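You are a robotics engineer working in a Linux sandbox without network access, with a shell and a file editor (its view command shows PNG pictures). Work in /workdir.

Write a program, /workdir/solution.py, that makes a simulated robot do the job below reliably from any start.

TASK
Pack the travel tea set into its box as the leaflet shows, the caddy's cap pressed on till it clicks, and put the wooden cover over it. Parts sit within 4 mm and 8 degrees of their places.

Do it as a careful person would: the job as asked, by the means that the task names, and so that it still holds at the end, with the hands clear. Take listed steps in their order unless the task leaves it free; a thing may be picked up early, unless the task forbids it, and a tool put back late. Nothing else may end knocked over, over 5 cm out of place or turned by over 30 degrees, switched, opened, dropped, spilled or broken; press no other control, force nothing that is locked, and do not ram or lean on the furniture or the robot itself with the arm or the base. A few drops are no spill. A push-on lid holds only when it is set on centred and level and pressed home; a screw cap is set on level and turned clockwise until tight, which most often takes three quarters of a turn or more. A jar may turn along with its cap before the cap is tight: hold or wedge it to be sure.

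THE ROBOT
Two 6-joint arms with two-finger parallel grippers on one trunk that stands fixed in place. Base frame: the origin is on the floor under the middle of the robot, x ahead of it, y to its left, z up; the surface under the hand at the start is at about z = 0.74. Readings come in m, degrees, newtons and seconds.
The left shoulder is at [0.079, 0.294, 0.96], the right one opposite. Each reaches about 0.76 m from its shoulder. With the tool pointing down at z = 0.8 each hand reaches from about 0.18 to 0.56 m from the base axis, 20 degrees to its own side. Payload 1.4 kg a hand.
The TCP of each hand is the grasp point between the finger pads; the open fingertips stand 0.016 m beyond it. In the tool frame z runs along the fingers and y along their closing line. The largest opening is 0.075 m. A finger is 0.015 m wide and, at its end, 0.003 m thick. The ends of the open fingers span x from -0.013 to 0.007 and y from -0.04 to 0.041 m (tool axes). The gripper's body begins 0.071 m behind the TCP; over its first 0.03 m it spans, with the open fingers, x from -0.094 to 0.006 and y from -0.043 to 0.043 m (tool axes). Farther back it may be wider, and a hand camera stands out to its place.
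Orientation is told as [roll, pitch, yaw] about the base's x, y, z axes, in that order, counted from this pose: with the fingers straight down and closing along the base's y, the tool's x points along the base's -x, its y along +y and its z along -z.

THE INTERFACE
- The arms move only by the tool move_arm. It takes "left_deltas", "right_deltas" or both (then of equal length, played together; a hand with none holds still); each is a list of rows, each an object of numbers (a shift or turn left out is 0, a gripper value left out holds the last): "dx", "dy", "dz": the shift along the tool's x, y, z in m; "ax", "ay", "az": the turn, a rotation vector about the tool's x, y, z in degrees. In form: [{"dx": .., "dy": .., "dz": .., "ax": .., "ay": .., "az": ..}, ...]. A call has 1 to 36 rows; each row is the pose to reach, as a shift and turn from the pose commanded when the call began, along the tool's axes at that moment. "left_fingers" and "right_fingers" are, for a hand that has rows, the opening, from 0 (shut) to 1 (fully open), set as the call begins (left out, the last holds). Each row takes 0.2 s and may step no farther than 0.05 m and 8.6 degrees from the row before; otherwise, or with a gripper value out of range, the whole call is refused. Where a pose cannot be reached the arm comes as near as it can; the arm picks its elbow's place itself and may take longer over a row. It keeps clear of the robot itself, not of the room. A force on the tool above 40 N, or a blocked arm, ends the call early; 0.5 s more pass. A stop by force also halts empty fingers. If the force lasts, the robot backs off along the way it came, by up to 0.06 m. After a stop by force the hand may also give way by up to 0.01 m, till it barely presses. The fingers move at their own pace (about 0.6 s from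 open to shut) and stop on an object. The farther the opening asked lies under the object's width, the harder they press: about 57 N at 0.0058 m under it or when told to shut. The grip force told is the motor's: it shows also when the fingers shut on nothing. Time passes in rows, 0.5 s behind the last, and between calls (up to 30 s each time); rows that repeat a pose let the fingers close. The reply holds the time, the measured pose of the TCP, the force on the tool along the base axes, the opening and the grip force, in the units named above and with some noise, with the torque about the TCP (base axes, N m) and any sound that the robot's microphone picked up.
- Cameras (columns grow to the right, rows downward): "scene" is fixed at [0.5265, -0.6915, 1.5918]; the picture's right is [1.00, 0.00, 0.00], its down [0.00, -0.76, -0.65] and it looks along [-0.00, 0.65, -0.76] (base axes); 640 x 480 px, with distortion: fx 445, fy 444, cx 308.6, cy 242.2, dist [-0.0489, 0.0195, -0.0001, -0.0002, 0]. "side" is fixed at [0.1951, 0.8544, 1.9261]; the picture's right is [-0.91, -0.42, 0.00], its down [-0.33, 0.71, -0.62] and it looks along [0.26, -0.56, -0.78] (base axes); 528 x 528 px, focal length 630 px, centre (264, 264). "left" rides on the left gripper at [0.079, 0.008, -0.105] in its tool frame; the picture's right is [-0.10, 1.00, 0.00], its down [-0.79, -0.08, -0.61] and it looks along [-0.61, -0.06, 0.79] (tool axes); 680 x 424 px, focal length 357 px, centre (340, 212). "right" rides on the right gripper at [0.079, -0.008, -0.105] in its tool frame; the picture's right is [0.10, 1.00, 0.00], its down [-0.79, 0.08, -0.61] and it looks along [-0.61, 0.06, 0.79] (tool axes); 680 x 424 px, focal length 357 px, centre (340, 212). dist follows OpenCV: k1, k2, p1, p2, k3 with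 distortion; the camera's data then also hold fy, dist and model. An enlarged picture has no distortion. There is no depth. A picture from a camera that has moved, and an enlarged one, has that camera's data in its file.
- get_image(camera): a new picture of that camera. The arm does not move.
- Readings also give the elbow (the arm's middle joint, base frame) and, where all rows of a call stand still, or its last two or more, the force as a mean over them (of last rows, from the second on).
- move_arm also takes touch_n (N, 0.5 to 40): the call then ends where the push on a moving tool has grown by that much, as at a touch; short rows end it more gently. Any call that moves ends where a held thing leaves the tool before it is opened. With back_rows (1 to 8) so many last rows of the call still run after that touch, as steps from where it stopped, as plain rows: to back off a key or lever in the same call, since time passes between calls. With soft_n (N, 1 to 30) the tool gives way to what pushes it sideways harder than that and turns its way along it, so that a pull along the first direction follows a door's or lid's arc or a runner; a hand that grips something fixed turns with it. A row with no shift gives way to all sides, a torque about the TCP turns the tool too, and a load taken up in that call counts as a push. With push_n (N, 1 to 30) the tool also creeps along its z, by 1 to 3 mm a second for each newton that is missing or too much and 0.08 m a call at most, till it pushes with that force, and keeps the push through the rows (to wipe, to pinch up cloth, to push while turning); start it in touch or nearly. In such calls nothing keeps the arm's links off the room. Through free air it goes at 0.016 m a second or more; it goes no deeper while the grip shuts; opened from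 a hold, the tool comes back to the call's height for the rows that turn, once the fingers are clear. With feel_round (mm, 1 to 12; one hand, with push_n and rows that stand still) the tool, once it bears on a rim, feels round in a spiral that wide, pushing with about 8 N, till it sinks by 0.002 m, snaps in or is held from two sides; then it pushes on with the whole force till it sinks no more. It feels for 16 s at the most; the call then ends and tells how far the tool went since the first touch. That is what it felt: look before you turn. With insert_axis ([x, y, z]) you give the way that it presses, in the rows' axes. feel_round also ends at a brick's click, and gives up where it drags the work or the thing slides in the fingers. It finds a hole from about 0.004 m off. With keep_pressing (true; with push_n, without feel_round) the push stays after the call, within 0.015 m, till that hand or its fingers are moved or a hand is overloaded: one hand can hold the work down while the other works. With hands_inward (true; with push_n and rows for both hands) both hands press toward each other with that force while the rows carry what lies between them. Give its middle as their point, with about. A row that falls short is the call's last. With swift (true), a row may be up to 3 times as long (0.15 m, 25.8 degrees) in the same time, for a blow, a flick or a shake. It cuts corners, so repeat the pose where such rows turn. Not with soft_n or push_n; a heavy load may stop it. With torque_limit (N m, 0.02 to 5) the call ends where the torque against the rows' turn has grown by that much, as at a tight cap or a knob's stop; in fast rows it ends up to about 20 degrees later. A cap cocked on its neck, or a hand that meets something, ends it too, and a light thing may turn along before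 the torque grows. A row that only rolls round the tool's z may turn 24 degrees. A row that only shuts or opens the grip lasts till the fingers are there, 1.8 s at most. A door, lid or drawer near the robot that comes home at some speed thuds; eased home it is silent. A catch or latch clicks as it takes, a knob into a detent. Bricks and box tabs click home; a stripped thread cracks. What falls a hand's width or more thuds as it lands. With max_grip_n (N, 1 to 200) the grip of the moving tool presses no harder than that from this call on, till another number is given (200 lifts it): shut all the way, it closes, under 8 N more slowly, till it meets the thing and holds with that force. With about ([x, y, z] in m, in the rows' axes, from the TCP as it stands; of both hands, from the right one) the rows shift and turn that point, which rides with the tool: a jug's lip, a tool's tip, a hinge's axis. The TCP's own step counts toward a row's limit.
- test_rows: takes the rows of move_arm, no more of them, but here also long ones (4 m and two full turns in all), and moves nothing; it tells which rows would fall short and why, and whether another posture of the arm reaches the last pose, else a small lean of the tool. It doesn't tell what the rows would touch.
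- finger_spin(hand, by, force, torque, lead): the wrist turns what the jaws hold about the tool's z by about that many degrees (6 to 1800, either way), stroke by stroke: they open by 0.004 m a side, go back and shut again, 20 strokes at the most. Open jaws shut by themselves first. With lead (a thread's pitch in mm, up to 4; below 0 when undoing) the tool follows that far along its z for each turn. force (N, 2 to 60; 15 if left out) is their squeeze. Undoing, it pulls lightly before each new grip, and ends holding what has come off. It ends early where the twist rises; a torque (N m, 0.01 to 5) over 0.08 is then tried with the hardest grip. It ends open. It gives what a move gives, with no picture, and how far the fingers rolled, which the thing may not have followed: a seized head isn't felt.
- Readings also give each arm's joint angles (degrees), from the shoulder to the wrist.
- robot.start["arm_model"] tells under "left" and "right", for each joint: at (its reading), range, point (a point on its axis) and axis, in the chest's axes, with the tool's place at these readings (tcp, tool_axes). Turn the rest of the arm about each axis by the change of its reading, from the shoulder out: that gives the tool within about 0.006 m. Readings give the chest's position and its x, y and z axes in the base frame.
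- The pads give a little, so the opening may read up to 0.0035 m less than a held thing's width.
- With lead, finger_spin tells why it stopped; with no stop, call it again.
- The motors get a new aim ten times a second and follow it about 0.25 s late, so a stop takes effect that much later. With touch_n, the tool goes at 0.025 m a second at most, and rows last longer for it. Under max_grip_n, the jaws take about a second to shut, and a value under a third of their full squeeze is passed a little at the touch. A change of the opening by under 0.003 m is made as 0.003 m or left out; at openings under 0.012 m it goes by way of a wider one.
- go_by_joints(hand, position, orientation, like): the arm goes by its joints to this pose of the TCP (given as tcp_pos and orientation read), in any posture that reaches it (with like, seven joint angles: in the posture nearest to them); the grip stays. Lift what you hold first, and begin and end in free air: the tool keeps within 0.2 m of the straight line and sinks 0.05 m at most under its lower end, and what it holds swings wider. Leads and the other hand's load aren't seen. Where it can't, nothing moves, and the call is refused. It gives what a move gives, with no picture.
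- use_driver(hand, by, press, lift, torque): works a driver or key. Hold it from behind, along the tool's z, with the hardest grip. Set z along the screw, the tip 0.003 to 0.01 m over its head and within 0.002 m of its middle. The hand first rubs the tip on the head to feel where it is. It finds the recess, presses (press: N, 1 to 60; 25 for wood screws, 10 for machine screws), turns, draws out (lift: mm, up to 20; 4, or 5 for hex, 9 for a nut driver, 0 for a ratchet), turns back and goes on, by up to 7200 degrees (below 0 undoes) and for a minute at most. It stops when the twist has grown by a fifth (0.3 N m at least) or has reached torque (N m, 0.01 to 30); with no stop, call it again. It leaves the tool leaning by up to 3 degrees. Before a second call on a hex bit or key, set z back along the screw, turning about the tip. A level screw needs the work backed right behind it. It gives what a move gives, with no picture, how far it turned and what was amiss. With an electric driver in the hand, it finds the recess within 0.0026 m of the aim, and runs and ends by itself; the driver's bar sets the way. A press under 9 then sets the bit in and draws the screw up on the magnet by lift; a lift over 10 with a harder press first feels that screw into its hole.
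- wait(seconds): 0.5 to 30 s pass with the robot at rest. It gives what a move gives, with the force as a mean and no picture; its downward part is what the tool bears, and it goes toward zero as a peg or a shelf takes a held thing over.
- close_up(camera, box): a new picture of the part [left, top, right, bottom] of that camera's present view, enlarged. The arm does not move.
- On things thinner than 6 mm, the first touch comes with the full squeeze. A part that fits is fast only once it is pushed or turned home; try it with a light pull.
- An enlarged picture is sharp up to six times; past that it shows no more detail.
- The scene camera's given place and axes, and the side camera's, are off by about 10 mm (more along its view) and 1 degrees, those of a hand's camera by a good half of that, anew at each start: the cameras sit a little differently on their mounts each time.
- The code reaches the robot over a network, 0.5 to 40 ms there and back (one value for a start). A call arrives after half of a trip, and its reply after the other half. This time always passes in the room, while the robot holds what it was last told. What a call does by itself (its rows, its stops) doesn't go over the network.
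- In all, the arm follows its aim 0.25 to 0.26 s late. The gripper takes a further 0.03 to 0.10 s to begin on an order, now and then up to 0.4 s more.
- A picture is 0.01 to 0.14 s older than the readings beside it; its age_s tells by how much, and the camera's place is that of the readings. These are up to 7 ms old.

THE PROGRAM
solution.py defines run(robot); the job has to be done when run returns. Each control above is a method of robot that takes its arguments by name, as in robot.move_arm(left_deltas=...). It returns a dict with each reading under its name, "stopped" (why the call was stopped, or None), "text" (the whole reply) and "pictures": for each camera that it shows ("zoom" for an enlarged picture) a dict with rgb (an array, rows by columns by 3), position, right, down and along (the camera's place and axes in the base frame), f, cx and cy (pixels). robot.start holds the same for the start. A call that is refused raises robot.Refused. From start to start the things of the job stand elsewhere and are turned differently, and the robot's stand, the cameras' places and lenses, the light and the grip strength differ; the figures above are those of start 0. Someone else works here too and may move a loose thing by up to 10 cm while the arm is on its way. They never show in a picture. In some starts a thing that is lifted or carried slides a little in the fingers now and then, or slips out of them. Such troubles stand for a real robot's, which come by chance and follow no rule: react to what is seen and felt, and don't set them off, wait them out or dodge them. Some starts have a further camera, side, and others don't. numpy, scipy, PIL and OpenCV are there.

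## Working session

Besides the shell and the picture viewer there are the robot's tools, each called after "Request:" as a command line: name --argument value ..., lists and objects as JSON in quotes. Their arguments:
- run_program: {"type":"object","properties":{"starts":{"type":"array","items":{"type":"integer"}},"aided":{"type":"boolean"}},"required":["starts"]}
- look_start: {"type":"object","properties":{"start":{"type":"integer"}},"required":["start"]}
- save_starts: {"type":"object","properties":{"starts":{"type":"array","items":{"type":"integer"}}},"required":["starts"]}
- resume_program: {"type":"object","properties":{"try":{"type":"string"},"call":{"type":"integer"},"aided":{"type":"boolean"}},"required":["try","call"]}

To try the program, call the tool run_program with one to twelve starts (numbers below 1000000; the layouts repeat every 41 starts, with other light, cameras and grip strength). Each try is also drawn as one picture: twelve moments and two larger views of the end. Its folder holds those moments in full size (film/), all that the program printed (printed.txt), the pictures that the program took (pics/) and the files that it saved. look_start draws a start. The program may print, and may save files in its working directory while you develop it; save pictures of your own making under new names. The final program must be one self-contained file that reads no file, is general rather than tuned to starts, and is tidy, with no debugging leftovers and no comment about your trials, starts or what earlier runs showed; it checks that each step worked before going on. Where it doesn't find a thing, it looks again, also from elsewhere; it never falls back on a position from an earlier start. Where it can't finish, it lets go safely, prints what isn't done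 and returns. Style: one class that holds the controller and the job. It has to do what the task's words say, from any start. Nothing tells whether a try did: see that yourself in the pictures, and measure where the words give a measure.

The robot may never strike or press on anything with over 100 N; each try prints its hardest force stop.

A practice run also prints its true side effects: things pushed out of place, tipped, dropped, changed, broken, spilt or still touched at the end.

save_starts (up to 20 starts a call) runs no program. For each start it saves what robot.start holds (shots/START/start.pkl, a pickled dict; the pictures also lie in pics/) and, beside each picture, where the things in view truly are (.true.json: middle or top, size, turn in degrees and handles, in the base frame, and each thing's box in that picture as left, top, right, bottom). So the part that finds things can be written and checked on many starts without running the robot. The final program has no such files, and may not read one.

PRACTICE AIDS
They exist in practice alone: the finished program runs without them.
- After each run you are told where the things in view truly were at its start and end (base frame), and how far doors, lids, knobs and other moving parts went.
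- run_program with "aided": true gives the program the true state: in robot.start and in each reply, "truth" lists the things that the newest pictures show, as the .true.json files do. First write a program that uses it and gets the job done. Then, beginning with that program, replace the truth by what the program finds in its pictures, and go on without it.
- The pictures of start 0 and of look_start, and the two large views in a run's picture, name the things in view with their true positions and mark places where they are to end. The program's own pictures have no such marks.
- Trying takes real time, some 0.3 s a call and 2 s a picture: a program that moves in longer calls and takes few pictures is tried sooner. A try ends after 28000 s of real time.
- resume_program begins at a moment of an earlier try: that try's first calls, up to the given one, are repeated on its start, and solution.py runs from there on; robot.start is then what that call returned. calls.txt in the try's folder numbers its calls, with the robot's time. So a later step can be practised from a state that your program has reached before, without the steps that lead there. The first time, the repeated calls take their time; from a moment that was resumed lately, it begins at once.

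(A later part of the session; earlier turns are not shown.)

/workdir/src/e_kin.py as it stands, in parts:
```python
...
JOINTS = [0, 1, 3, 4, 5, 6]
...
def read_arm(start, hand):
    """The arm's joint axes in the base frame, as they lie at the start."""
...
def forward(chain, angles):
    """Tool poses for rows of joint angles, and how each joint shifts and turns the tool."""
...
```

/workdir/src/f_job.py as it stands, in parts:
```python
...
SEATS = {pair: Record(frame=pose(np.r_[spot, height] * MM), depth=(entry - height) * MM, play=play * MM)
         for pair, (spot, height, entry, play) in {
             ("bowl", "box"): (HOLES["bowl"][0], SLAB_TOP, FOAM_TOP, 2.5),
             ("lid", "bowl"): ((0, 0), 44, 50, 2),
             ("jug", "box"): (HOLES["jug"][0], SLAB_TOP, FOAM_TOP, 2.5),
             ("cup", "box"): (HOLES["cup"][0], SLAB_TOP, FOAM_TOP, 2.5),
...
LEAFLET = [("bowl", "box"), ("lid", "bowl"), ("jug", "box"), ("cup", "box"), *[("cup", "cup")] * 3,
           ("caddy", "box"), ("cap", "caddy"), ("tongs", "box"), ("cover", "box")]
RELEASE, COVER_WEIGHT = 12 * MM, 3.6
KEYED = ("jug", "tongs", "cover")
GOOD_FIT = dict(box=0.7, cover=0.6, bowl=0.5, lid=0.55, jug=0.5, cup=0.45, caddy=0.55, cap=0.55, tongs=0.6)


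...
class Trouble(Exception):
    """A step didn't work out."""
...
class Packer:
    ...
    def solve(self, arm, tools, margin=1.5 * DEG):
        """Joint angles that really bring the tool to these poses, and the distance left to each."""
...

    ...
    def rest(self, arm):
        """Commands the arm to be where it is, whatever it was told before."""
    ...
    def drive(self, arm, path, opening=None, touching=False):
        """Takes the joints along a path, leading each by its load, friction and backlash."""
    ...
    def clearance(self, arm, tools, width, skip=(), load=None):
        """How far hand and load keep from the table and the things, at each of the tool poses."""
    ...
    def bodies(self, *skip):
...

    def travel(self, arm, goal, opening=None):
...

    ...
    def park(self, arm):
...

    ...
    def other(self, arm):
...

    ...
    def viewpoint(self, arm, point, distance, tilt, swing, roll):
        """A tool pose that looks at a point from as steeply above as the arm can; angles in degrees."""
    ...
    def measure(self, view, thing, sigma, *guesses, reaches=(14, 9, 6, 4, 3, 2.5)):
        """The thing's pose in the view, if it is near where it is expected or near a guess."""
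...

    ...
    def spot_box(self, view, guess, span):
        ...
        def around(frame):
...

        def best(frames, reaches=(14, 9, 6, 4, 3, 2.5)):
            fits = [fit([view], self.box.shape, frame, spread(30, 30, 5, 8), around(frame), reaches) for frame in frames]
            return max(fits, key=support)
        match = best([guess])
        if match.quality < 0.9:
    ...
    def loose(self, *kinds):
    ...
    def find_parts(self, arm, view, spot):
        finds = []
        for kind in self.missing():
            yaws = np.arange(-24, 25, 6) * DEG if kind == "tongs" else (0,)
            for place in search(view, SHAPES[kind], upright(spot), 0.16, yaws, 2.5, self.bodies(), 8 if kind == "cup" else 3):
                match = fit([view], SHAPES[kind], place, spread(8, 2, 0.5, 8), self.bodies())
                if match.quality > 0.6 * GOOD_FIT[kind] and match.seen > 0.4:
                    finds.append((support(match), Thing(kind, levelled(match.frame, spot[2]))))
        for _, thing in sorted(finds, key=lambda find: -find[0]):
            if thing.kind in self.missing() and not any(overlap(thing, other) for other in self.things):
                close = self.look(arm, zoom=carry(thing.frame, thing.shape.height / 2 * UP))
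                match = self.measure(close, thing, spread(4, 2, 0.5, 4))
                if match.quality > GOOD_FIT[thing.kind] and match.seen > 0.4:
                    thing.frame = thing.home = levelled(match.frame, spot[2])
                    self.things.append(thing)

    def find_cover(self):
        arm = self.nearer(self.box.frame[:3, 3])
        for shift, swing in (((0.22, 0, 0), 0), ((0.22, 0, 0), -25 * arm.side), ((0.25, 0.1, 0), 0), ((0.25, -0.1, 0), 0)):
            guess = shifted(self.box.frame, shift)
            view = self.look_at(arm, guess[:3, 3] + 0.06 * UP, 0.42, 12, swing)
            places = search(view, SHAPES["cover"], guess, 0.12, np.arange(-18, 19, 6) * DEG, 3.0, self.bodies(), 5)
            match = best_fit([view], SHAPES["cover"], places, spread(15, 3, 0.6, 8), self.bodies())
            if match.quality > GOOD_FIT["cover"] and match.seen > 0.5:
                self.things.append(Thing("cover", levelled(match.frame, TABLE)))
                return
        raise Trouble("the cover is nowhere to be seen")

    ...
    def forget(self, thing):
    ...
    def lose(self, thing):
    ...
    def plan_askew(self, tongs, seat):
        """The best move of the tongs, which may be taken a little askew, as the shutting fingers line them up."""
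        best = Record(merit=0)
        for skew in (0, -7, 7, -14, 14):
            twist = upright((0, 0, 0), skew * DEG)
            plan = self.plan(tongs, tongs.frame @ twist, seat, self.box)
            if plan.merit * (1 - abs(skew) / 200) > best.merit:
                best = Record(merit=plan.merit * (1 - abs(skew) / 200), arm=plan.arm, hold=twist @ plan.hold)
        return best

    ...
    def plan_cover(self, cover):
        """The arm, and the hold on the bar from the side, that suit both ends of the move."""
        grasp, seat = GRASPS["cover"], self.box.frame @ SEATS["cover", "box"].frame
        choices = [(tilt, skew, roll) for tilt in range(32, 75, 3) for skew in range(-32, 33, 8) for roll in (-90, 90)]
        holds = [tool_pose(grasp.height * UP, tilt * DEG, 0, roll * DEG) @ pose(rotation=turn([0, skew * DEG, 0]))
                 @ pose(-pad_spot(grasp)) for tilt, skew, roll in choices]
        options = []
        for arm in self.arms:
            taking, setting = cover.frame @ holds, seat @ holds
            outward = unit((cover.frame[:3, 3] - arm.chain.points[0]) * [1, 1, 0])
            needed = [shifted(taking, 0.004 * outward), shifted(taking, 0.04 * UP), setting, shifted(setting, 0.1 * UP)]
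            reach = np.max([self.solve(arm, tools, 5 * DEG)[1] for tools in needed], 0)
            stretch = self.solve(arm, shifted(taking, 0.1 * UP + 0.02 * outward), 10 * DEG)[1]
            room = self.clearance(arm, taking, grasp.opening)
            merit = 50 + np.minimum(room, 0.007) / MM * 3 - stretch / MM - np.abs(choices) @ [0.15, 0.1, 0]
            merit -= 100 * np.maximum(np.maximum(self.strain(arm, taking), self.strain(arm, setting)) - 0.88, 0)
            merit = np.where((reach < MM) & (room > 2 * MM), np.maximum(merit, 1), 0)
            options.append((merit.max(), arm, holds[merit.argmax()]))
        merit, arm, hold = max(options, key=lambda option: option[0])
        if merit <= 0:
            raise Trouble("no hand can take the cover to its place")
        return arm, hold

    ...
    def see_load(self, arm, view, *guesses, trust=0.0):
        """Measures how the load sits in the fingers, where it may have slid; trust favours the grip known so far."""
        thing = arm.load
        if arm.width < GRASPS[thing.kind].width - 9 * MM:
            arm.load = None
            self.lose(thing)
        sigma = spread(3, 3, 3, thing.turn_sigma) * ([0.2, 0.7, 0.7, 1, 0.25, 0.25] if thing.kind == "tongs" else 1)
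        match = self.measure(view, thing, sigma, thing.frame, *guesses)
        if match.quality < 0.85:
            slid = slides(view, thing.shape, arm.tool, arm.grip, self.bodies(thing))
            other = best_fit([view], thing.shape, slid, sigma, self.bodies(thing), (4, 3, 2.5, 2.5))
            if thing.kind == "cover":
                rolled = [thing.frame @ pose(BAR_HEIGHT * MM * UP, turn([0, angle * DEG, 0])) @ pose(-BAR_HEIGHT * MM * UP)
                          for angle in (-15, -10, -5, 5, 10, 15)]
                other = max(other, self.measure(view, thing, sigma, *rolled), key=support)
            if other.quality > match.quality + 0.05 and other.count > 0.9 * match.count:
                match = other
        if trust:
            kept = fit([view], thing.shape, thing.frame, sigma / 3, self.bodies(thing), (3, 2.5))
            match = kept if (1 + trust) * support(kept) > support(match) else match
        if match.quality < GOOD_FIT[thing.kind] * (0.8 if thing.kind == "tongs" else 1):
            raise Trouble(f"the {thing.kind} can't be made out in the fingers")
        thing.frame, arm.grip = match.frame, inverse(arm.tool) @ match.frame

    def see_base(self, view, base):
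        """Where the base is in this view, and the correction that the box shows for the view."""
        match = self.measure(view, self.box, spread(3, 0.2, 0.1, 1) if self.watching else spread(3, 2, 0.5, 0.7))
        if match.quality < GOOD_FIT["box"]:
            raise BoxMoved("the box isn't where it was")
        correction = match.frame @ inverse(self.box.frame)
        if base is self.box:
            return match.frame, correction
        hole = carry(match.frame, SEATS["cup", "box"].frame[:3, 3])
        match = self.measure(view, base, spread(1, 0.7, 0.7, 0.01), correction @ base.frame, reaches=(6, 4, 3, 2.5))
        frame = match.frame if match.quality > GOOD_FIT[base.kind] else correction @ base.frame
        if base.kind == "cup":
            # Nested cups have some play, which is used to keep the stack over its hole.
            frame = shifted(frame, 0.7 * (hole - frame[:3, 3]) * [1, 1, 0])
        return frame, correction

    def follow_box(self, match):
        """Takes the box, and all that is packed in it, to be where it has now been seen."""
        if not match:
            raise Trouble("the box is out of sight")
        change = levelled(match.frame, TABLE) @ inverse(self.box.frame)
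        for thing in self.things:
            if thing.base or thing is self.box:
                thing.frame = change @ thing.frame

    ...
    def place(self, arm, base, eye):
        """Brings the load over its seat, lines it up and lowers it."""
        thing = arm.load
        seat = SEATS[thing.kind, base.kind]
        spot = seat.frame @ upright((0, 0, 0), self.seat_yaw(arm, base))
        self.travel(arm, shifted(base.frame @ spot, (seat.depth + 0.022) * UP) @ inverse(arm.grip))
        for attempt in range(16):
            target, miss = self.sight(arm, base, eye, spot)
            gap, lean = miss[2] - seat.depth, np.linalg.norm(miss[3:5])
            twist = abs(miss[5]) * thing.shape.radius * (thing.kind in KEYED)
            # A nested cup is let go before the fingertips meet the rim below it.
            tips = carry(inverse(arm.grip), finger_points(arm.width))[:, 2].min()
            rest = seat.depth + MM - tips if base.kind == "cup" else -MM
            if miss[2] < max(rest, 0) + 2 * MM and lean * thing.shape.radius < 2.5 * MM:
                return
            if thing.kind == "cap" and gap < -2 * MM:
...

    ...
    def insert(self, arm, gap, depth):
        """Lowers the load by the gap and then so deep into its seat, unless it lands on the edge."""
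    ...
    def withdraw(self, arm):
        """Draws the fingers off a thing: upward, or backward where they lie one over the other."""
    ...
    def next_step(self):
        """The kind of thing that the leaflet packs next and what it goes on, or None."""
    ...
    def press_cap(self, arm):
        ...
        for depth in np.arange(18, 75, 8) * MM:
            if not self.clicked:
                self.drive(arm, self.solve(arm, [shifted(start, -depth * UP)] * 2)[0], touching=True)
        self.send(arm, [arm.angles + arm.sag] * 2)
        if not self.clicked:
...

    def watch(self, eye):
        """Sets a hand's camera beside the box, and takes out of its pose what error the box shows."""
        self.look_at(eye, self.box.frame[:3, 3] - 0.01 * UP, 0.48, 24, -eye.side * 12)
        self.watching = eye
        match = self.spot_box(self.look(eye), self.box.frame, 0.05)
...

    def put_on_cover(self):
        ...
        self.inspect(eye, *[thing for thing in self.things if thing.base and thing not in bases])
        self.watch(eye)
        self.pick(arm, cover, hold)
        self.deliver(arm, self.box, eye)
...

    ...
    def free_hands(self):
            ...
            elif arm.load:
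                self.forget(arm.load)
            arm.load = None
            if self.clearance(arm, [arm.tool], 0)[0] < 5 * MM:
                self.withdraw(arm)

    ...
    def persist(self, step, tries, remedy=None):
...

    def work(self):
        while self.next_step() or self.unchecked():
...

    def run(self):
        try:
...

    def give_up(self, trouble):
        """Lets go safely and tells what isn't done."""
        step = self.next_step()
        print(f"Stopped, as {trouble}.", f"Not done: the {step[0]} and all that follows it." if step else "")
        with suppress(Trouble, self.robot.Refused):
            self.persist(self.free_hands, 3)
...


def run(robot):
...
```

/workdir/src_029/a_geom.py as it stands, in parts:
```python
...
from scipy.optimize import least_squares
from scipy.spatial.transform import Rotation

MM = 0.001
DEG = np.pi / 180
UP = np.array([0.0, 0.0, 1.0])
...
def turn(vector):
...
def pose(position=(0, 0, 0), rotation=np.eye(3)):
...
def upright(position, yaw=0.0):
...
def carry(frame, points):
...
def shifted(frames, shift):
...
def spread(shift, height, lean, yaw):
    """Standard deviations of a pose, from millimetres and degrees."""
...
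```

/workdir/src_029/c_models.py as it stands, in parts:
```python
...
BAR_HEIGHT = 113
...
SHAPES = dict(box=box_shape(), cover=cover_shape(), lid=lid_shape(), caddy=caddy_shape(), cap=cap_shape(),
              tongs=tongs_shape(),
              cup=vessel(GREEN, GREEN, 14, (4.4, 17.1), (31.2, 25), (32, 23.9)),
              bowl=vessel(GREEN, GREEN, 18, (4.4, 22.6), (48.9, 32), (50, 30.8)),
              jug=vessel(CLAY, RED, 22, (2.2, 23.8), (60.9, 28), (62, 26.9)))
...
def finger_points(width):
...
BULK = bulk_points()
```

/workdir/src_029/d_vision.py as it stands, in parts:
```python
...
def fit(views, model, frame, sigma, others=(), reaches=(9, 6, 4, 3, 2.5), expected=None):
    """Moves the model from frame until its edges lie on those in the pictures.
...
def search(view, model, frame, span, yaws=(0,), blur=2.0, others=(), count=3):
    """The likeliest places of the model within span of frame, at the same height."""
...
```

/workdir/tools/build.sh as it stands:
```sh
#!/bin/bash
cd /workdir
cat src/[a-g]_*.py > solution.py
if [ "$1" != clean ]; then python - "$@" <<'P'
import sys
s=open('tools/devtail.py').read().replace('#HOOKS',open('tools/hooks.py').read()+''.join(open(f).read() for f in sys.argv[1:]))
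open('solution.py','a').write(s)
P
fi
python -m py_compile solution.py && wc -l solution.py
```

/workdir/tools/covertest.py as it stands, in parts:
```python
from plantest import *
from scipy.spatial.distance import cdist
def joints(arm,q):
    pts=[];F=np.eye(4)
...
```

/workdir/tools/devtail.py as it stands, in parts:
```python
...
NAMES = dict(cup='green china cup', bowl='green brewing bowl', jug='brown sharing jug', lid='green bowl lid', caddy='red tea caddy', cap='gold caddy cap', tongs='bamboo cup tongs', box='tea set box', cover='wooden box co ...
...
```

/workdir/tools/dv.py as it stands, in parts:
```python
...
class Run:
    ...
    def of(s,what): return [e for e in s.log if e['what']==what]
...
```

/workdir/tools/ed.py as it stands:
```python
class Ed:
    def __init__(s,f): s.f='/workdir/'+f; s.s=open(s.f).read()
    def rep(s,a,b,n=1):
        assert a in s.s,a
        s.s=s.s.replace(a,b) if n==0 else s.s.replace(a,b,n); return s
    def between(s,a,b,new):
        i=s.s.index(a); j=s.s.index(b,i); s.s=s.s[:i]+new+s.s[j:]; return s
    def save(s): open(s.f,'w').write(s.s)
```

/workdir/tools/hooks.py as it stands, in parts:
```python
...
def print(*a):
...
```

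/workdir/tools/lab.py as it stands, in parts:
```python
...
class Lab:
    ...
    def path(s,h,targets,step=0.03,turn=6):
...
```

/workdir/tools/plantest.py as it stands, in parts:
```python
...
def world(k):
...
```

View /workdir/view/m.png

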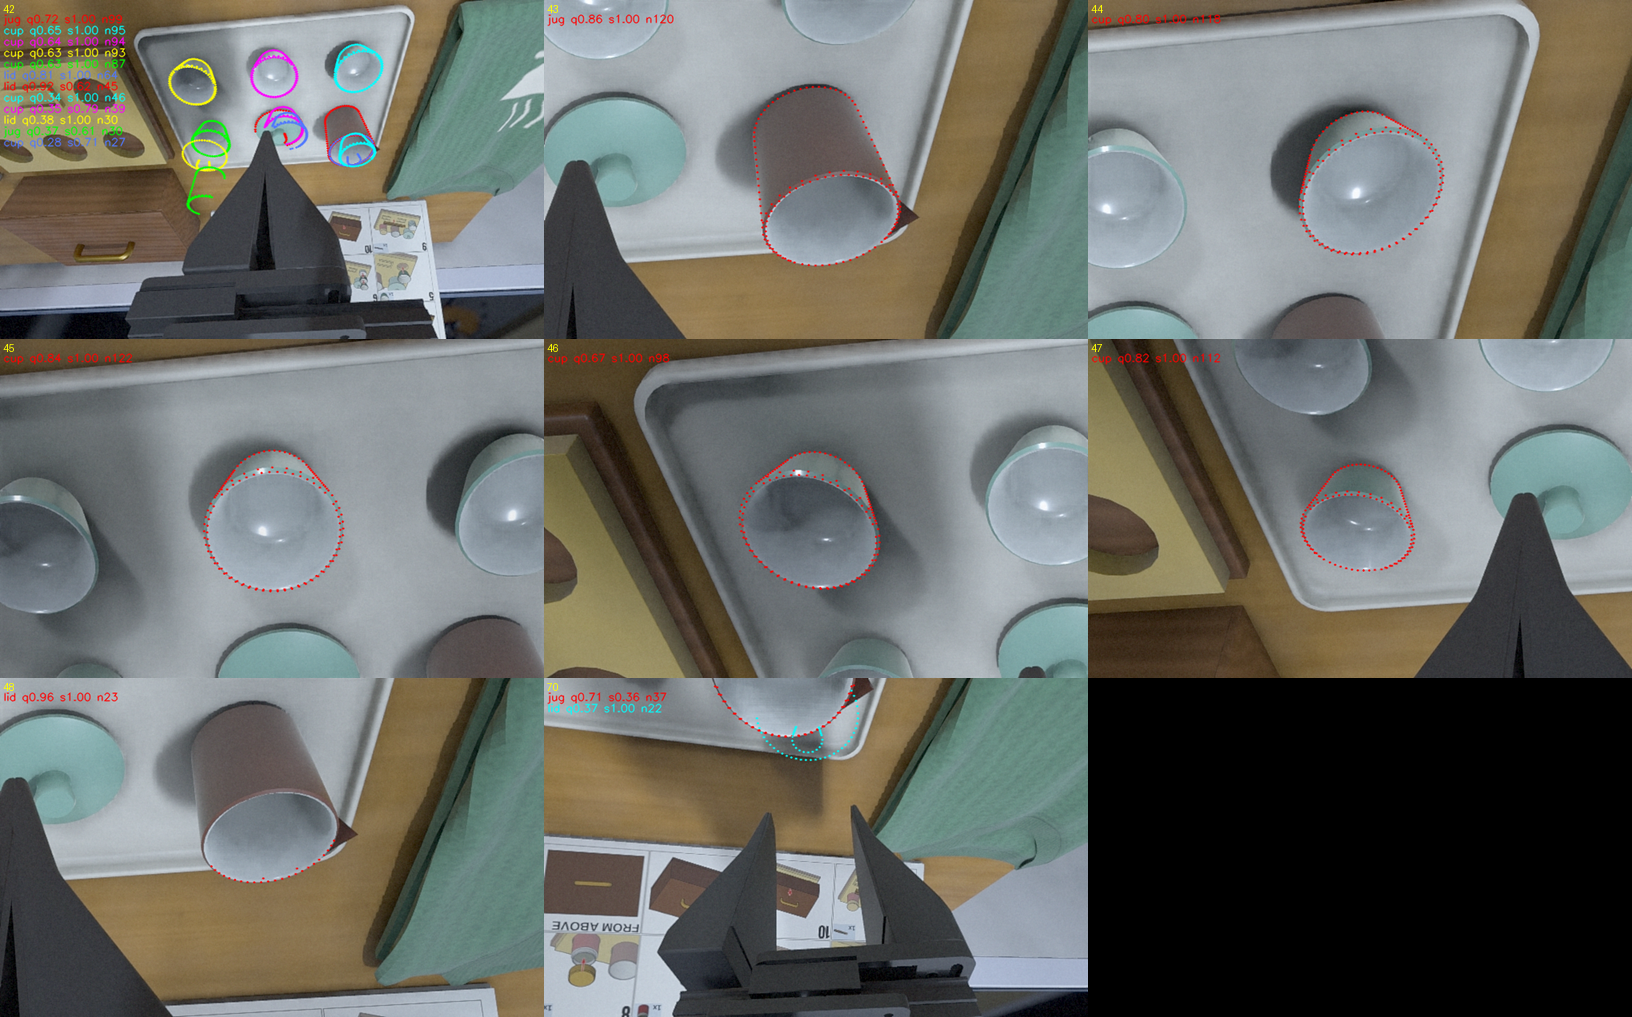

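```bash
cd /workdir/tools; cat > t28.py <<'E'
from dv import *
np.set_printoptions(precision=0,suppress=True,linewidth=220)
def hand_pts(tool): return carry(tool,np.vstack([BULK,finger_points(0.01)]))
for d in sorted(glob.glob(f'../runs/{sys.argv[1]}_*')):
    R=Run(os.path.basename(d)); rows=[]
    vs=[n for n,e in R.views.items() if e['zoom'] and n>240]
    if not vs: continue
    eye=R.views[vs[-1]]['hand']; oth='left' if eye=='right' else 'right'
    for e in R.of('call'):
        o=e['out']
        if e['n']>=vs[0] and e['n']<=vs[-1] and 'left_joint angles' in o:
            T={h:forward(read_arm(R.start,h),np.array(o[f'{h}_joint angles'])[JOINTS]*DEG)[0][0] for h in('left','right')}
            if abs(T[oth][1,3])>0.35 or abs(T[eye][1,3])>0.35: continue
            D=np.linalg.norm(hand_pts(T['left'])[:,None]-hand_pts(T['right'])[None],axis=2)
            i,j=np.unravel_index(D.argmin(),D.shape)
            rows.append((D.min(),e['n'],T[eye][:3,3]/MM,T[oth][:3,3]/MM,T[oth][:3,2]*100,i,j,'meet' in o['text']))
    r=min(rows,key=lambda r:r[0]); print(d[-2:],eye,f'{r[0]/MM:.0f}',*r[1:], [round(r[0]/MM) for r in rows if r[-1]][:6])
E
python t28.py 030; python t28.py 029; awk -F'[][]' '$2>=268 && $2<=400 || /Trying/' ../runs/030_start28/notes.txt | grep -v '!!' | cut -c1-100 | head -40
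```

```text
[273] picked cover right tilt 53 w 11.4 calls 9 [ 0.9 -0.1  0.7 -0.3 -0.3  0.2]
[274] placed calls 1
Trying again, as the right arm stopped: stopped in row 5 (right hand): the held thing left the tool;
[277] step cover
[284] seated tongs False [-3.2  1.   5.7 -2.7  8.  -1.6]
[286] seated tongs True [-1.5  0.7 -0.2  0.1 -0.7 -0.3]
[286] seated cap True [ 0.4 -0.7  0.  -1.8  0.3 -0.6]
[286] seated jug True [-0.2  1.3 -0.1 -0.9 -0.4  4.4]
[286] seated lid True [  0.7  -1.1  -0.2   0.6   0.5 -84.3]
[286] seated cup True [ -0.5   0.1   0.4   1.2  -2.4 -12.5]
[297] picked cover right tilt 56 w 11.5 calls 8 [ 6.  -2.  -0.6 -0.4 -2.   0.3]
[299]   miss [ -5.8 -13.2  84.   -2.9  -0.5  -1.1] grip [ 5.7 -2.4 -1.3 -0.9 -3.2 -1.1] sag [ 0.1  0
[301]   miss [-4.9 -3.1 26.4 -2.  -0.9 -0.1] grip [-0.1  0.  -0.5  0.   0.1  0.1] sag [0. 0. 0. 0. 0
[303]   miss [-5.1 -3.1 26.1 -2.  -1.  -0.1] grip [-0.  -0.1  0.1  0.1 -0.1  0. ] sag [0. 0. 0. 0. 0
[305]   miss [-5.5 -3.1 26.3 -2.2 -0.7  0. ] grip [-0.3  0.1  0.5 -0.1  0.2  0. ] sag [0. 0. 0. 0. 0
[307]   miss [-2.4 -3.4 20.7 -2.7 -3.8 -0.1] grip [ 2.1  0.1 -2.3  0.3 -1.8 -0.1] sag [0. 0. 0. 0. 0
[309]   miss [-2.3 -3.1 20.2 -2.5 -3.8  0. ] grip [ 0.1  0.2 -0.2  0.3 -0.   0.1] sag [0. 0. 0. 0. 0
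[311]   miss [-2.4 -2.8 19.7 -2.3 -3.7  0.2] grip [-0.1  0.4 -0.4  0.3  0.1  0.1] sag [0. 0. 0. 0. 0
[313]   miss [-2.6 -2.4 19.6 -2.3 -3.7  0.1] grip [ 0.  0. -0.  0. -0.  0.] sag [0. 0. 0. 0. 0. 0.]
[315]   miss [-4.2 -2.2 17.2 -3.  -3.8 -0.2] grip [-0.1 -0.9  0.6 -0.7 -0.2 -0.4] sag [0. 0. 0. 0. 0
[316] placed calls 19
Trying again, as the right arm fell short.
[326] step cover
[330] seated tongs False [-2.5  0.3  4.1 -3.   8.1 -1.6]
[332] seated tongs True [-1.8  0.2  0.1 -0.8 -0.4 -0.9]
[332] seated cap True [ 0.6 -2.9  0.   0.6  1.2 -0.5]
[332] seated jug True [-0.1  1.2 -0.1 -0.7 -0.5  4.4]
[332] seated lid True [  0.9  -1.    0.1   0.3   0.8 -84.3]
[332] seated cup True [ -0.5   0.2   0.5   1.3  -2.6 -12.5]
[344] picked cover right tilt 59 w 11.4 calls 9 [-16.3   2.5   3.4   1.4   7.6   1.4]
[346]   miss [11.  -5.2 94.  -1.5 -5.2 -0.2] grip [10.3 -3.7 -1.  -1.4 -4.8 -0. ] sag [-0.1  0.  -0.
[348]   miss [-0.4 -1.7 34.4 -0.8 -0.9 -0.4] grip [ 0.7 -0.4 -0.5  0.2  0.  -0.1] sag [0. 0. 0. 0. 0
[350]   miss [-0.5 -1.6 34.3 -0.8 -0.9 -0.4] grip [-0.1  0.2  0.1  0.   0.   0. ] sag [0. 0. 0. 0. 0
[352]   miss [-0.6 -1.6 34.3 -0.8 -0.9 -0.4] grip [-0.1 -0.1  0.1 -0.1 -0.   0. ] sag [0. 0. 0. 0. 0
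[354]   miss [-0.6 -1.6 34.1 -0.8 -0.9 -0.4] grip [-0.1  0.1 -0.2  0.   0.   0. ] sag [0. 0. 0. 0. 0
[356]   miss [-0.7 -1.6 34.  -0.9 -0.9 -0.4] grip [ 0.  -0.  -0.  -0.  -0.1 -0. ] sag [0. 0. 0. 0. 0
[358]   miss [-0.9 -1.5 34.1 -0.9 -0.9 -0.4] grip [-0.1  0.1  0.1 -0.   0.   0. ] sag [0. 0. 0. 0. 0
[360]   miss [-0.9 -1.5 34.  -0.9 -0.9 -0.4] grip [-0.1  0.1 -0.  -0.   0.   0. ] sag [0. 0. 0. 0. 0
[362]   miss [-1.  -1.5 33.9 -0.9 -0.9 -0.4] grip [-0.1  0.1 -0.1  0.   0.   0. ] sag [0. 0. 0. 0. 0
[364]   miss [-1.1 -1.5 33.8 -0.9 -0.9 -0.4] grip [-0.1 -0.  -0.  -0.  -0.   0. ] sag [0. 0. 0. 0. 0Traceback (most recent call last):
  File "/workdir/tools/t28.py", line 17, in <module>
    r=min(rows,key=lambda r:r[0]); print(d[-2:],eye,f'{r[0]/MM:.0f}',*r[1:], [round(r[0]/MM) for r in rows if r[-1]][:6])
ValueError: min() iterable argument is empty
```

```bash
cd /workdir/tools; python - <<'E'
from dv import *
np.set_printoptions(precision=1,suppress=True,linewidth=220)
R=Run('030_start28')
for e in R.of('call'):
    o=e['out']
    if 268<=e['n']<=278:
        t=[t for t in o.get('truth') or [] if t['name']==NAMES['cover']]
        print(e['n'],e['name'],o.get('t'),o.get('right_tcp_pos'),o.get('right_width'),o.get('right_force'),o.get('heard'),o.get('stopped'),t and (t[0]['centre'],t[0]['tilt'],t[0]['yaw']))
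print([n for n in R.views if 255<n<320])
E
sed -i 's/e\[.zoom.\] and n>240/e["zoom"] and e["focal"]<700 and n>200/; s/    r=min(rows/    if not rows: continue\n    r=min(rows/' t28.py; python t28.py 030; python t28.py 029
```

```text
268 get_image None None None None None None ([0.685, -0.052, 0.801], 0, -92.0)
269 move_arm 523.6 [0.6814, -0.0509, 0.8708] 0.0278 [-6.3, -2.5, 0.7] None None ([0.685, -0.052, 0.801], 0, -92.0)
270 move_arm 524.5 [0.6815, -0.0509, 0.8709] 0.0115 [-6.8, -2.5, 1.7] None None ([0.685, -0.052, 0.801], 0, -92.0)
271 move_arm 526.2 [0.6829, -0.0496, 0.8743] 0.0114 [-5.9, -2.7, -2.3] None None ([0.686, -0.05, 0.801], 0, -92.0)
272 move_arm 528.2 [0.686, -0.0499, 0.9025] 0.0114 [0.0, 0.1, -5.4] None None ([0.689, -0.049, 0.828], 1, -92.0)
273 get_image None None None None None None ([0.689, -0.049, 0.828], 1, -92.0)
274 move_arm 530.8 [0.6937, -0.0489, 1.0347] 0.0 [-0.3, 0.8, 0.0] None stopped in row 5 (right hand): the held thing left the tool; the commanded pose is now the measured one ([0.685, -0.052, 0.801], 0, -70.0)
275 move_arm 537.0 [0.3073, -0.4465, 0.9681] 0.0 [2.6, -0.6, 1.4] None None ([0.685, -0.052, 0.801], 0, -70.0)
276 move_arm 539.8 [0.3072, -0.4465, 0.968] 0.0 [3.0, -0.8, 1.4] None None ([0.685, -0.052, 0.801], 0, -70.0)
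277 get_image None None None None None None ([0.685, -0.052, 0.801], 0, -70.0)
278 move_arm 549.8 [0.3068, -0.4466, 0.9679] 0.0 [2.6, -0.6, 1.0] None None ([0.685, -0.052, 0.801], 0, -70.0)
[258, 259, 261, 263, 264, 266, 268, 273, 277, 280, 283, 284, 286, 288, 289, 291, 293, 297, 299, 301, 303, 305, 307, 309, 311, 313, 315]
```

```bash
cd /workdir/tools; sed -i 's/vs=\[n for n,e in R.views.items() if .*/vs=[n for n,e in R.views.items() if any(f["kind"]=="cover" for f in R.fits(n)) and e["zoom"] and n>200]/' t28.py; sed -i "s/if abs(T\[oth\]\[1,3\])>0.35 or abs(T\[eye\]\[1,3\])>0.35: continue/pass/" t28.py; python t28.py 030; python t28.py 029;  python - <<'E'
from dv import *
R=Run('030_start28'); print([(n,e['zoom'],round(e['focal'])) for n,e in R.views.items() if n>280][:12])
E
```

```text
[(283, False, 357), (284, False, 357), (286, False, 357), (288, False, 357), (289, False, 572), (291, False, 357), (293, False, 357), (297, False, 357), (299, False, 571), (301, False, 571), (303, False, 571), (305, False, 571)]
```

```bash
cd /workdir/tools; sed -i 's/if any(f\["kind"\]=="cover" for f in R.fits(n)) and e\["zoom"\] and n>200/if 560<e["focal"]<580/' t28.py; sed -i "s/if e\['n'\]>=vs\[0\] and e\['n'\]<=vs\[-1\] and/if e['n']>=vs[0] and e['n']<=vs[-1] and e['name']=='move_arm' and/" t28.py;  python t28.py 030; python t28.py 029
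```

```text
16 left 97 281 [308. 146. 976.] [455. -50. 985.] [ 74.  49. -46.] 0 36 False []
17 left 100 275 [318. 108. 965.] [ 457. -106.  960.] [ 68.  44. -58.] 0 36 False []
18 left 84 299 [356.  90. 971.] [ 512. -111.  965.] [ 93.   7. -36.] 53 36 False []
20 left 91 294 [328. 162. 983.] [512. -11. 965.] [ 92.  22. -32.] 66 36 False []
21 left 82 266 [310. 149. 967.] [463. -47. 982.] [ 76.  39. -53.] 0 36 False []
22 left 90 275 [313. 142. 973.] [471. -49. 974.] [ 67.  42. -61.] 0 36 False []
23 right 75 268 [ 317. -183.  972.] [509. -20. 978.] [ 95. -13. -28.] 36 121 False []
24 left 105 269 [316. 104. 971.] [ 460. -104.  970.] [ 64.  43. -64.] 0 36 False []
25 left 75 276 [282. 198. 964.] [455.  14. 968.] [ 68.  42. -60.] 0 36 False []
26 right 92 287 [ 294. -162.  975.] [460.  22. 967.] [ 70. -39. -60.] 36 4 False []
28 left 16 298 [307. 151. 965.] [446. -64. 950.] [ 75. -28. -60.] 1 26 False [35, 35, 35, 37, 37, 37]
29 left 91 281 [306. 148. 966.] [460. -52. 972.] [ 71.  42. -56.] 0 36 False []
11 left 103 305 [364.  56. 967.] [ 517. -155.  951.] [ 71.  39. -59.] 0 36 False []
19 left 111 274 [318. 101. 973.] [449. -92. 908.] [ 55.  52. -66.] 0 36 False []
27 left 75 285 [332. 176. 973.] [520.  12. 966.] [ 95.   1. -32.] 53 41 False []
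31 right 84 288 [ 307. -145.  969.] [461.  41. 970.] [ 62. -44. -65.] 36 4 False []
32 right 73 270 [ 334. -152.  962.] [517.  31. 963.] [ 92. -14. -38.] 36 2 False []
36 right 95 263 [ 299. -156.  970.] [458.  37. 966.] [ 61. -46. -64.] 36 4 False []
37 left 106 429 [338.  52. 973.] [ 476. -162.  966.] [ 66.  39. -64.] 0 36 False []
39 right 101 287 [ 295. -157.  968.] [464.  30. 959.] [ 62. -41. -67.] 36 2 False []
```

```bash
cd /workdir; grep -h "picked tongs" runs/030_start{17,24}/notes.txt; python - <<'E'
import sys; sys.path.insert(0,'tools')
from ed import Ed
e=Ed('src/f_job.py')
e.rep('''                if match.quality > GOOD_FIT[thing.kind] and match.seen > 0.4:
                    thing.frame = thing.home''','''                if match.quality > GOOD_FIT[thing.kind] and match.count > 40:
                    thing.frame = thing.home''')
e.rep('yaws = np.arange(-24, 25, 6) * DEG if kind == "tongs" else (0,)','yaws = TURNS if kind == "tongs" else (0,)')
e.rep('search(view, SHAPES["cover"], guess, 0.12, np.arange(-18, 19, 6) * DEG, 3.0, self.bodies(), 5)','search(view, SHAPES["cover"], guess, 0.12, TURNS, 3.0, self.bodies(), 5)')
e.rep('''KEYED = ("jug", "tongs", "cover")
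''','''KEYED = ("jug", "tongs", "cover")
TURNS = np.arange(-42, 43, 6) * DEG
''')
e.rep('for skew in (0, -7, 7, -14, 14):','for skew in range(-28, 29, 7):')
e.rep('''            arm.load = None
            self.lose(thing)
        sigma''','''            raise Trouble(f"the {thing.kind} has left the fingers")
        sigma''')
e.rep('''                self.forget(arm.load)
            arm.load = None
''','''                self.forget(arm.load)
                arm.load, arm.weight = None, 0.0
                self.rest(arm)
''')
e.between('        hole = carry(match.frame, SEATS["cup", "box"]','    def follow_box','''        seat = match.frame @ SEATS["cup" if base.kind == "cup" else base.kind, "box"].frame
        match = self.measure(view, base, spread(1, 0.7, 0.7, 0.01), correction @ base.frame, reaches=(6, 4, 3, 2.5))
        frame = match.frame if match.quality > GOOD_FIT[base.kind] else correction @ base.frame
        # The play that a thing has on its base is used to keep it over the hole in the foam.
        share = dict(cup=0.7, bowl=0.4).get(base.kind, 0)
        return shifted(frame, share * (seat - frame)[:3, 3] * [1, 1, 0]), correction

''')
e.rep('SEATS["cup" if base.kind == "cup" else base.kind, "box"]','SEATS[base.kind, "box"]')
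e.between('    def watch(self, eye):','        self.watching = eye','''    def watch(self, eye, busy):
        """Sets a hand's camera beside the box, clear of the other tool's poses busy, and corrects its pose by the box."""
        hand = np.vstack([BULK, finger_points(0)])
        taken = np.vstack([carry(tool, hand) for tool in busy])
        tools = [self.viewpoint(eye, self.box.frame[:3, 3] - 0.01 * UP, 0.48, 24, -eye.side * swing, 0)
                 for swing in (12, 20, 28, 36)]
        self.travel(eye, max(tools, key=lambda tool: min(cdist(carry(tool, hand), taken).min(), 0.07)), 0.0)
''')
e.rep('''        self.watch(eye)
''','''        setting = self.box.frame @ SEATS["cover", "box"].frame @ hold
        self.watch(eye, [shifted(setting, height * UP) for height in (0, 0.05, 0.1)])
''')
e.save()
a=Ed('src/a_geom.py'); a.rep('from scipy.spatial.transform','from scipy.spatial.distance import cdist\nfrom scipy.spatial.transform'); a.save()
E
cd tools; cat > t29.py <<'E'
from plantest import *
hand=np.vstack([BULK,finger_points(0)])
for k in map(int,sys.argv[1:]):
  out=[]
  for dyaw in (0,25,-25,40,-40):
    p=world(k); cv=p.loose('cover')[0]; cv.frame=cv.frame@upright((0,0,0),dyaw*DEG); p.things=[p.box,cv]
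    try:
        arm,hold=p.plan_cover(cv); eye=p.other(arm); setting=p.box.frame@SEATS['cover','box'].frame@hold
        taken=np.vstack([carry(shifted(setting,h*UP),hand) for h in (0,.05,.1)]); g=[]
        for sw in (12,20,28,36):
            try: g.append(round(cdist(carry(p.viewpoint(eye,p.box.frame[:3,3]-0.01*UP,0.48,24,-eye.side*sw,0),hand),taken).min()/MM))
            except Trouble: g.append(None)
        out.append(f'{dyaw}:{arm.hand[0]}{g}')
    except Trouble: out.append(f'{dyaw}:NONE')
  p=world(k); tg=p.loose('tongs')[0]; p.things=[p.box,tg]; f=tg.frame
  for dyaw in (25,-25,40):
    tg.frame=f@upright((0,0,0),dyaw*DEG); pl=p.plan_askew(tg,p.box.frame@SEATS['tongs','box'].frame); out.append(f"T{dyaw}:{np.degrees(np.arctan(pl.hold[1,1]/pl.hold[0,1])):.0f}" if pl.merit else f'T{dyaw}:NONE')
  print(k,*out,flush=True)
E
(python t29.py 28 17 11 20 > /tmp/p1.txt & python t29.py 26 32 18 25 > /tmp/p2.txt; wait); cat /tmp/p1.txt /tmp/p2.txt
```

```text
[240] picked tongs right tilt 14 w 14.9 calls 8 [ 0.4  1.9 -0.6  0.7 -0.4 -7.5]
[240] picked tongs right tilt 14 w 14.6 calls 8 [-0.3 -1.   0.   0.  -0.8 -6.8]
28 0:r[91, 101, 114, 129] 25:r[9, 28, 49, 72] -25:l[54, 72, 91, 94] 40:r[13, 16, 20, 43] -40:l[23, 49, 67, 89] T25:-21 T-25:-0 T40:NONE
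17 0:r[95, 108, 123, 138] 25:r[20, 16, 34, 52] -25:r[94, 109, 126, 142] 40:r[15, 15, 32, 49] -40:r[102, 111, 122, 129] T25:-28 T-25:-0 T40:NONE
11 0:r[95, 108, 123, 139] 25:r[21, 15, 40, 61] -25:r[86, 99, 115, 133] 40:r[15, 15, 33, 50] -40:r[114, 124, 132, 141] T25:0 T-25:-0 T40:0
20 0:r[77, 84, 91, 100] 25:r[107, 117, 126, 134] -25:l[82, 95, 100, 109] 40:r[58, 82, 96, 100] -40:l[40, 61, 82, 93] T25:-14 T-25:-0 T40:-28
26 0:l[88, 95, 107, 121] 25:r[75, 82, 94, 110] -25:l[25, 15, 36, 56] 40:r[19, 21, 43, 65] -40:l[13, 17, 15, 30] T25:-7 T-25:-0 T40:-21
32 0:l[79, 83, 90, 103] 25:l[118, 129, 135, 143] -25:l[64, 85, 93, 97] 40:r[47, 65, 87, 93] -40:l[39, 59, 80, 92] T25:-7 T-25:-0 T40:-21
18 0:r[82, 84, 94, 108] 25:r[16, 37, 56, 79] -25:r[85, 97, 113, 130] 40:r[9, 17, 28, 49] -40:r[119, 128, 136, 146] T25:-28 T-25:-0 T40:NONE
25 0:r[87, 94, 105, 119] 25:r[75, 79, 90, 105] -25:l[77, 84, 97, 113] 40:r[13, 19, 10, 34] -40:l[15, 19, 43, 65] T25:-14 T-25:-0 T40:-28
```

```bash
cd /workdir; python - <<'E'
import sys; sys.path.insert(0,'tools')
from ed import Ed
e=Ed('src/f_job.py')
e.rep('''            merit = np.where((reach < MM) & (room''','''            # At the box the wrist is to keep to its own side, away from the hand that watches.
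            merit -= 60 * np.maximum(arm.side * setting[:, 1, 2] + 0.05, 0)
            merit = np.where((reach < MM) & (room''')
e.rep('for swing in (12, 20, 28, 36)]','for swing in range(12, 53, 8)]')
e.save()
E
cd tools; sed -i 's/for sw in (12,20,28,36)/for sw in (12,28,44,52)/; s/for dyaw in (25,-25,40):/for dyaw in ():/' t29.py; (python t29.py 28 17 11 20 > /tmp/p1.txt & python t29.py 26 32 18 25 > /tmp/p2.txt; wait); cat /tmp/p1.txt /tmp/p2.txt
```

```text
28 0:r[91, 114, 143, 241] 25:r[77, 99, 134, 227] -25:l[54, 91, 101, None] 40:r[82, 95, 126, 210] -40:l[54, 91, 101, None]
17 0:r[95, 123, 175, 270] 25:r[83, 103, 151, 240] -25:r[94, 126, 178, 273] 40:r[94, 109, 147, 237] -40:r[102, 122, 159, 250]
11 0:r[95, 123, 197, None] 25:r[83, 104, 167, None] -25:r[86, 115, 184, None] 40:r[94, 109, 168, None] -40:r[114, 132, 195, None]
20 0:r[77, 91, 124, None] 25:r[107, 126, 165, None] -25:l[82, 100, 120, 208] 40:r[58, 96, 128, None] -40:l[40, 82, 97, 185]
26 0:l[88, 107, 136, None] 25:r[75, 94, 128, None] -25:l[75, 92, 125, None] 40:r[79, 89, 118, None] -40:l[79, 90, 118, None]
32 0:l[79, 90, 131, 220] 25:l[118, 135, 175, 267] -25:l[84, 99, 138, 226] 40:r[47, 87, 98, None] -40:l[84, 99, 138, 226]
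18 0:r[82, 94, 153, None] 25:r[92, 101, 161, None] -25:r[85, 113, 186, None] 40:r[70, 94, 150, None] -40:r[119, 136, 200, None]
25 0:r[87, 105, 133, None] 25:r[75, 90, 122, None] -25:l[77, 97, 131, None] 40:r[78, 88, 115, None] -40:l[66, 94, 108, None]
```

```bash
cd /workdir; python - <<'E'
import sys; sys.path.insert(0,'tools')
from ed import Ed
e=Ed('src/f_job.py')
e.between('    def watch(self, eye, busy):','        self.watching = eye','''    def watch(self, eye, busy):
        """Sets a camera beside the box, clear of the other hand's poses, and corrects its pose by the box."""
        hand = np.vstack([BULK, finger_points(0)])
        taken = np.vstack([carry(tool, hand) for tool in busy])
        for swing in (12, 20, 28, 36):
            tool = self.viewpoint(eye, self.box.frame[:3, 3] - 0.01 * UP, 0.48, 24, -eye.side * swing, 0)
            if cdist(carry(tool, hand), taken).min() > 0.07:
                break
        self.travel(eye, tool, 0.0)
''')
e.save()
E
cat src/b_shapebits.py; tools/build.sh clean; awk 'length>120{print FILENAME": "FNR": "length}' src/*.py; python -m pyflakes solution.py 2>&1 | head
```

```text
# ------------------------------------------------------------------ shapes
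# Shapes are written in millimetres, with the origin in the middle of the foot.
# A paint tells how brightness, greenness and yellowness change into a material.

GREEN, RED, GOLD, CLAY = (0, 1, 0), (0, -1, 0), (0, 0, 1), (-0.6, -0.55, -0.55)
FOAM, WOOD, BAMBOO, DARK = (0.35, 0.5, 0.8), (-0.45, -0.3, -0.85), (0, -1.5, 0), (-1, 0, 0)
DULL_GOLD, ANY = (-0.3, 0.4, 0.7), (0, 0, 0)
OUTLINE, RIDGE, GROOVE = range(3)


def circle(radius, centre=(0, 0), count=56):
    """Points round a level circle and the outward direction at each."""
    angles = (np.arange(count) + 0.5) * 2 * np.pi / count
    outward = np.c_[np.cos(angles), np.sin(angles), np.zeros(count)]
    return np.r_[centre, 0] + radius * outward, outward


def polyline(corners, spacing):
    """Points along level lines; outward is to the right of the way."""
    points, outward = [], []
    for start, end in zip(np.array(corners[:-1], float), np.array(corners[1:], float)):
        count = max(3, int(np.linalg.norm(end - start) / spacing + 0.37))
        along = unit(end - start)
        points += [[*(start + (end - start) * (k + 0.5) / count), 0] for k in range(count)]
        outward += [[along[1], -along[0], 0]] * count
    return np.array(points), np.array(outward)


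def rectangle(x, y, spacing=6):
    return polyline([(x, -y), (x, y), (-x, y), (-x, -y), (x, -y)], spacing)


def edge(points, first, second, kind, paint):
    """Samples of the edge between two faces with these normals.

    An outline shows where just one face looks at the camera, and its paint is that
    of the body.  Ridges and grooves show with both, and have the first face's paint.
    """
    first, second = np.broadcast_to(first, points.shape), np.broadcast_to(second, points.shape)
    across = unit(second - first * np.sum(first * second, 1, keepdims=True))
    inward = {OUTLINE: -unit(first + second), RIDGE: -across, GROOVE: across}[kind]
    return np.c_[points * MM, unit(np.cross(first, second)), inward, np.tile(paint, (len(points), 1)),
                 first, second, np.full(len(points), kind == OUTLINE)]


def level_edge(path, height, first, second, kind, paint):
    """An edge along a level path; faces are given by their slope: 0 outward, 90 up."""
    points, outward = path
    faces = [np.cos(slope * DEG) * outward + np.sin(slope * DEG) * UP for slope in (first, second)]
    return edge(points + height * UP, *faces, kind, paint)


def corner_edges(x, y, low, high, kind, paint, count=12):
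    """The upright edges of a block."""
    heights = low + (high - low) * (np.arange(count) + 0.5) / count
    return np.vstack([edge(np.c_[np.full(count, i * x), np.full(count, j * y), heights],
                           np.array([i, 0.0, 0]), np.array([0, j, 0.0]), kind, paint)
                      for i in (-1, 1) for j in (-1, 1)])


def cone(start, end, radii, paint, count=14):
    return Record(start=np.array(start) * MM, end=np.array(end) * MM, radii=np.array(radii) * MM,
                  paint=paint, count=count)


def turned_body(profile):
    """Rough distance to a body of revolution with this (height, radius) profile."""
    heights, radii = np.array(profile, float).T * MM

    def distance(points):
        z = points[..., 2]
        side = np.hypot(points[..., 0], points[..., 1]) - np.interp(z, heights, radii)
        return np.maximum(side, np.maximum(heights[0] - z, z - heights[-1]))
    return distance


def block(x, y, low, high, centre=(0, 0)):
    middle, half = np.r_[centre, (low + high) / 2] * MM, np.array([x, y, (high - low) / 2]) * MM
    return lambda points: (np.abs(points - middle) - half).max(-1)


def union(*bodies):
    return lambda points: np.min([body(points) for body in bodies], 0)


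def shape(edges, cones, body, height, radius):
    return Record(edges=np.vstack(edges), cones=cones, body=body, height=height * MM, radius=radius * MM)


def overlap(thing, other):
    """Whether two things would reach into each other."""
    return any(second.shape.body(carry(inverse(second.frame) @ first.frame, first.shape.edges[:, :3])).min() < -2 * MM
               or np.linalg.norm(first.frame[:3, 3] - second.frame[:3, 3]) < 0.02
               for first, second in ((thing, other), (other, thing)))


def vessel(paint, edge_paint, foot, base, rim, lip):
    """A cup-like shape, white inside, from (height, radius) pairs."""
    wall = -np.degrees(np.arctan2(rim[1] - base[1], rim[0] - base[0]))
    edges = [level_edge(circle(base[1]), base[0], wall, -75, OUTLINE, edge_paint),
             level_edge(circle(rim[1]), rim[0], wall, 45, OUTLINE, paint),
             level_edge(circle(rim[1], count=32), rim[0], wall, 45, RIDGE, ANY),
             level_edge(circle(lip[1]), lip[0], 45, 180 + wall, OUTLINE, ANY),
             level_edge(circle(lip[1]), lip[0], 45, 180 + wall, RIDGE, edge_paint)]
    side = cone((0, 0, base[0]), (0, 0, rim[0]), (base[1], rim[1]), paint)
    return shape(edges, [side], turned_body([(0, foot), base, rim, (lip[0] + 0.01, rim[1])]), lip[0], rim[1])
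1647 solution.py
src/c_models.py: 20: 128
src/c_models.py: 61: 122
src/c_models.py: 69: 121
src/d_vision.py: 256: 125
src/f_job.py: 346: 121
src/f_job.py: 407: 126
src/f_job.py: 421: 123
src/f_job.py: 619: 123
python3.13: No module named pyflakes
```

```bash
cd /workdir; python - <<'E'
import sys; sys.path.insert(0,'tools')
from ed import Ed
e=Ed('src/f_job.py')
e.rep('''            if not self.clicked:
                self.drive(arm, self.solve(arm, [shifted(start, -depth * UP)] * 2)[0], touching=True)
''','''            if not self.clicked and not self.reply["stopped"]:
                with suppress(Trouble):
                    self.drive(arm, self.solve(arm, [shifted(start, -depth * UP)] * 2)[0], touching=True)
''')
e.rep('''        for attempt in range(16):
            target, miss''','''        for attempt in range(16):
            if thing.kind == "cap" and self.clicked:
                return
            target, miss''')
e.rep('''                self.rest(arm)
            if self.clearance(arm, [arm.tool], 0)[0] < 5 * MM:
                self.withdraw(arm)
''','''                self.rest(arm)
                self.withdraw(arm)
            elif self.clearance(arm, [arm.tool], 0)[0] < 5 * MM:
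                self.withdraw(arm)
''')
e.between('    def work(self):','    def run(self):','''    def undone(self):
        """The parts that aren't yet known to sit in their places."""
        kinds = [kind for kind, _ in LEAFLET]
        for thing in self.things:
            if thing.base and thing.checked:
                kinds.remove(thing.kind)
        return kinds

    def work(self):
        for _ in range(2 * len(LEAFLET)):
            if self.undone():
                self.persist(self.advance, 5, self.recover)
        if self.undone():
            raise Trouble("parts don't stay in their places")
        for arm in self.arms:
            self.park(arm)

''')
e.rep('''        step = self.next_step()
        print(f"Stopped, as {trouble}.", f"Not done: the {step[0]} and all that follows it." if step else "")
''','''        print(f"Stopped, as {trouble}. Not packed: {', '.join(self.undone()) or 'nothing'}.")
''')
e.rep('''            fits = [fit([view], self.box.shape, frame, spread(30, 30, 5, 8), around(frame), reaches) for frame in frames]
            return max(fits, key=support)
''','''            return max((fit([view], self.box.shape, frame, spread(30, 30, 5, 8), around(frame), reaches)
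                        for frame in frames), key=support)
''')
e.rep('''            yaws = TURNS if kind == "tongs" else (0,)
            for place in search(view, SHAPES[kind], upright(spot), 0.16, yaws, 2.5, self.bodies(), 8 if kind == "cup" else 3):
''','''            yaws, count = TURNS if kind == "tongs" else (0,), 8 if kind == "cup" else 3
            for place in search(view, SHAPES[kind], upright(spot), 0.16, yaws, 2.5, self.bodies(), count):
''')
e.rep('''        for shift, swing in (((0.22, 0, 0), 0), ((0.22, 0, 0), -25 * arm.side), ((0.25, 0.1, 0), 0), ((0.25, -0.1, 0), 0)):
            guess = shifted(self.box.frame, shift)
''','''        for x, y, swing in ((0.22, 0, 0), (0.22, 0, -25 * arm.side), (0.25, 0.1, 0), (0.25, -0.1, 0)):
            guess = shifted(self.box.frame, (x, y, 0))
''')
e.rep('''                rolled = [thing.frame @ pose(BAR_HEIGHT * MM * UP, turn([0, angle * DEG, 0])) @ pose(-BAR_HEIGHT * MM * UP)
                          for angle in (-15, -10, -5, 5, 10, 15)]
''','''                bar = BAR_HEIGHT * MM * UP
                rolled = [thing.frame @ pose(bar, turn([0, angle * DEG, 0])) @ pose(-bar)
                          for angle in (-15, -10, -5, 5, 10, 15)]
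''')
e.save()
E
sed -n '20p;61p;69p' src/c_models.py; sed -n 250,257p src/d_vision.py; awk 'length>120{print FILENAME": "FNR": "$0}' src/f_job.py
```

```text
    walls, slot, gap = (block(x, y, 0, top, CRADLE) for x, y, top in ((14.5, 76.5, CRADLE_TOP), (10.5, 72.5, 99), (99, 22, 99)))
             level_edge(circle(21.7), 15.9, 45, 90, OUTLINE, DULL_GOLD), level_edge(circle(21.6), 16, 45, 90, RIDGE, ANY),
    outer, inner = np.array([(6.5, -70), (8.35, -29), (5.2, 50), (5, 69)]), np.array([(2.6, 50), (5.9, -29), (4.1, -70)])
    for yaw in yaws:
        frame = jug @ upright((0, 0, 0), yaw)
        points, normals, _ = facing_edges(view, SPOUT, frame, [(SHAPES["jug"], jug), *others])
        pixels = project(view, carry(frame, points))
        slopes = lookup(paint_slopes(view, CLAY, 1.5), pixels[None])[0] if len(points) else normals
        length = np.linalg.norm(slopes, axis=1) + 1e-6
        scores.append(np.sum(in_sight(view, pixels) * (np.sum(slopes * normals, 1) / length) ** 5 * length / (length + 0.1)))
    return yaws[np.argmax(scores)], max(scores)
```

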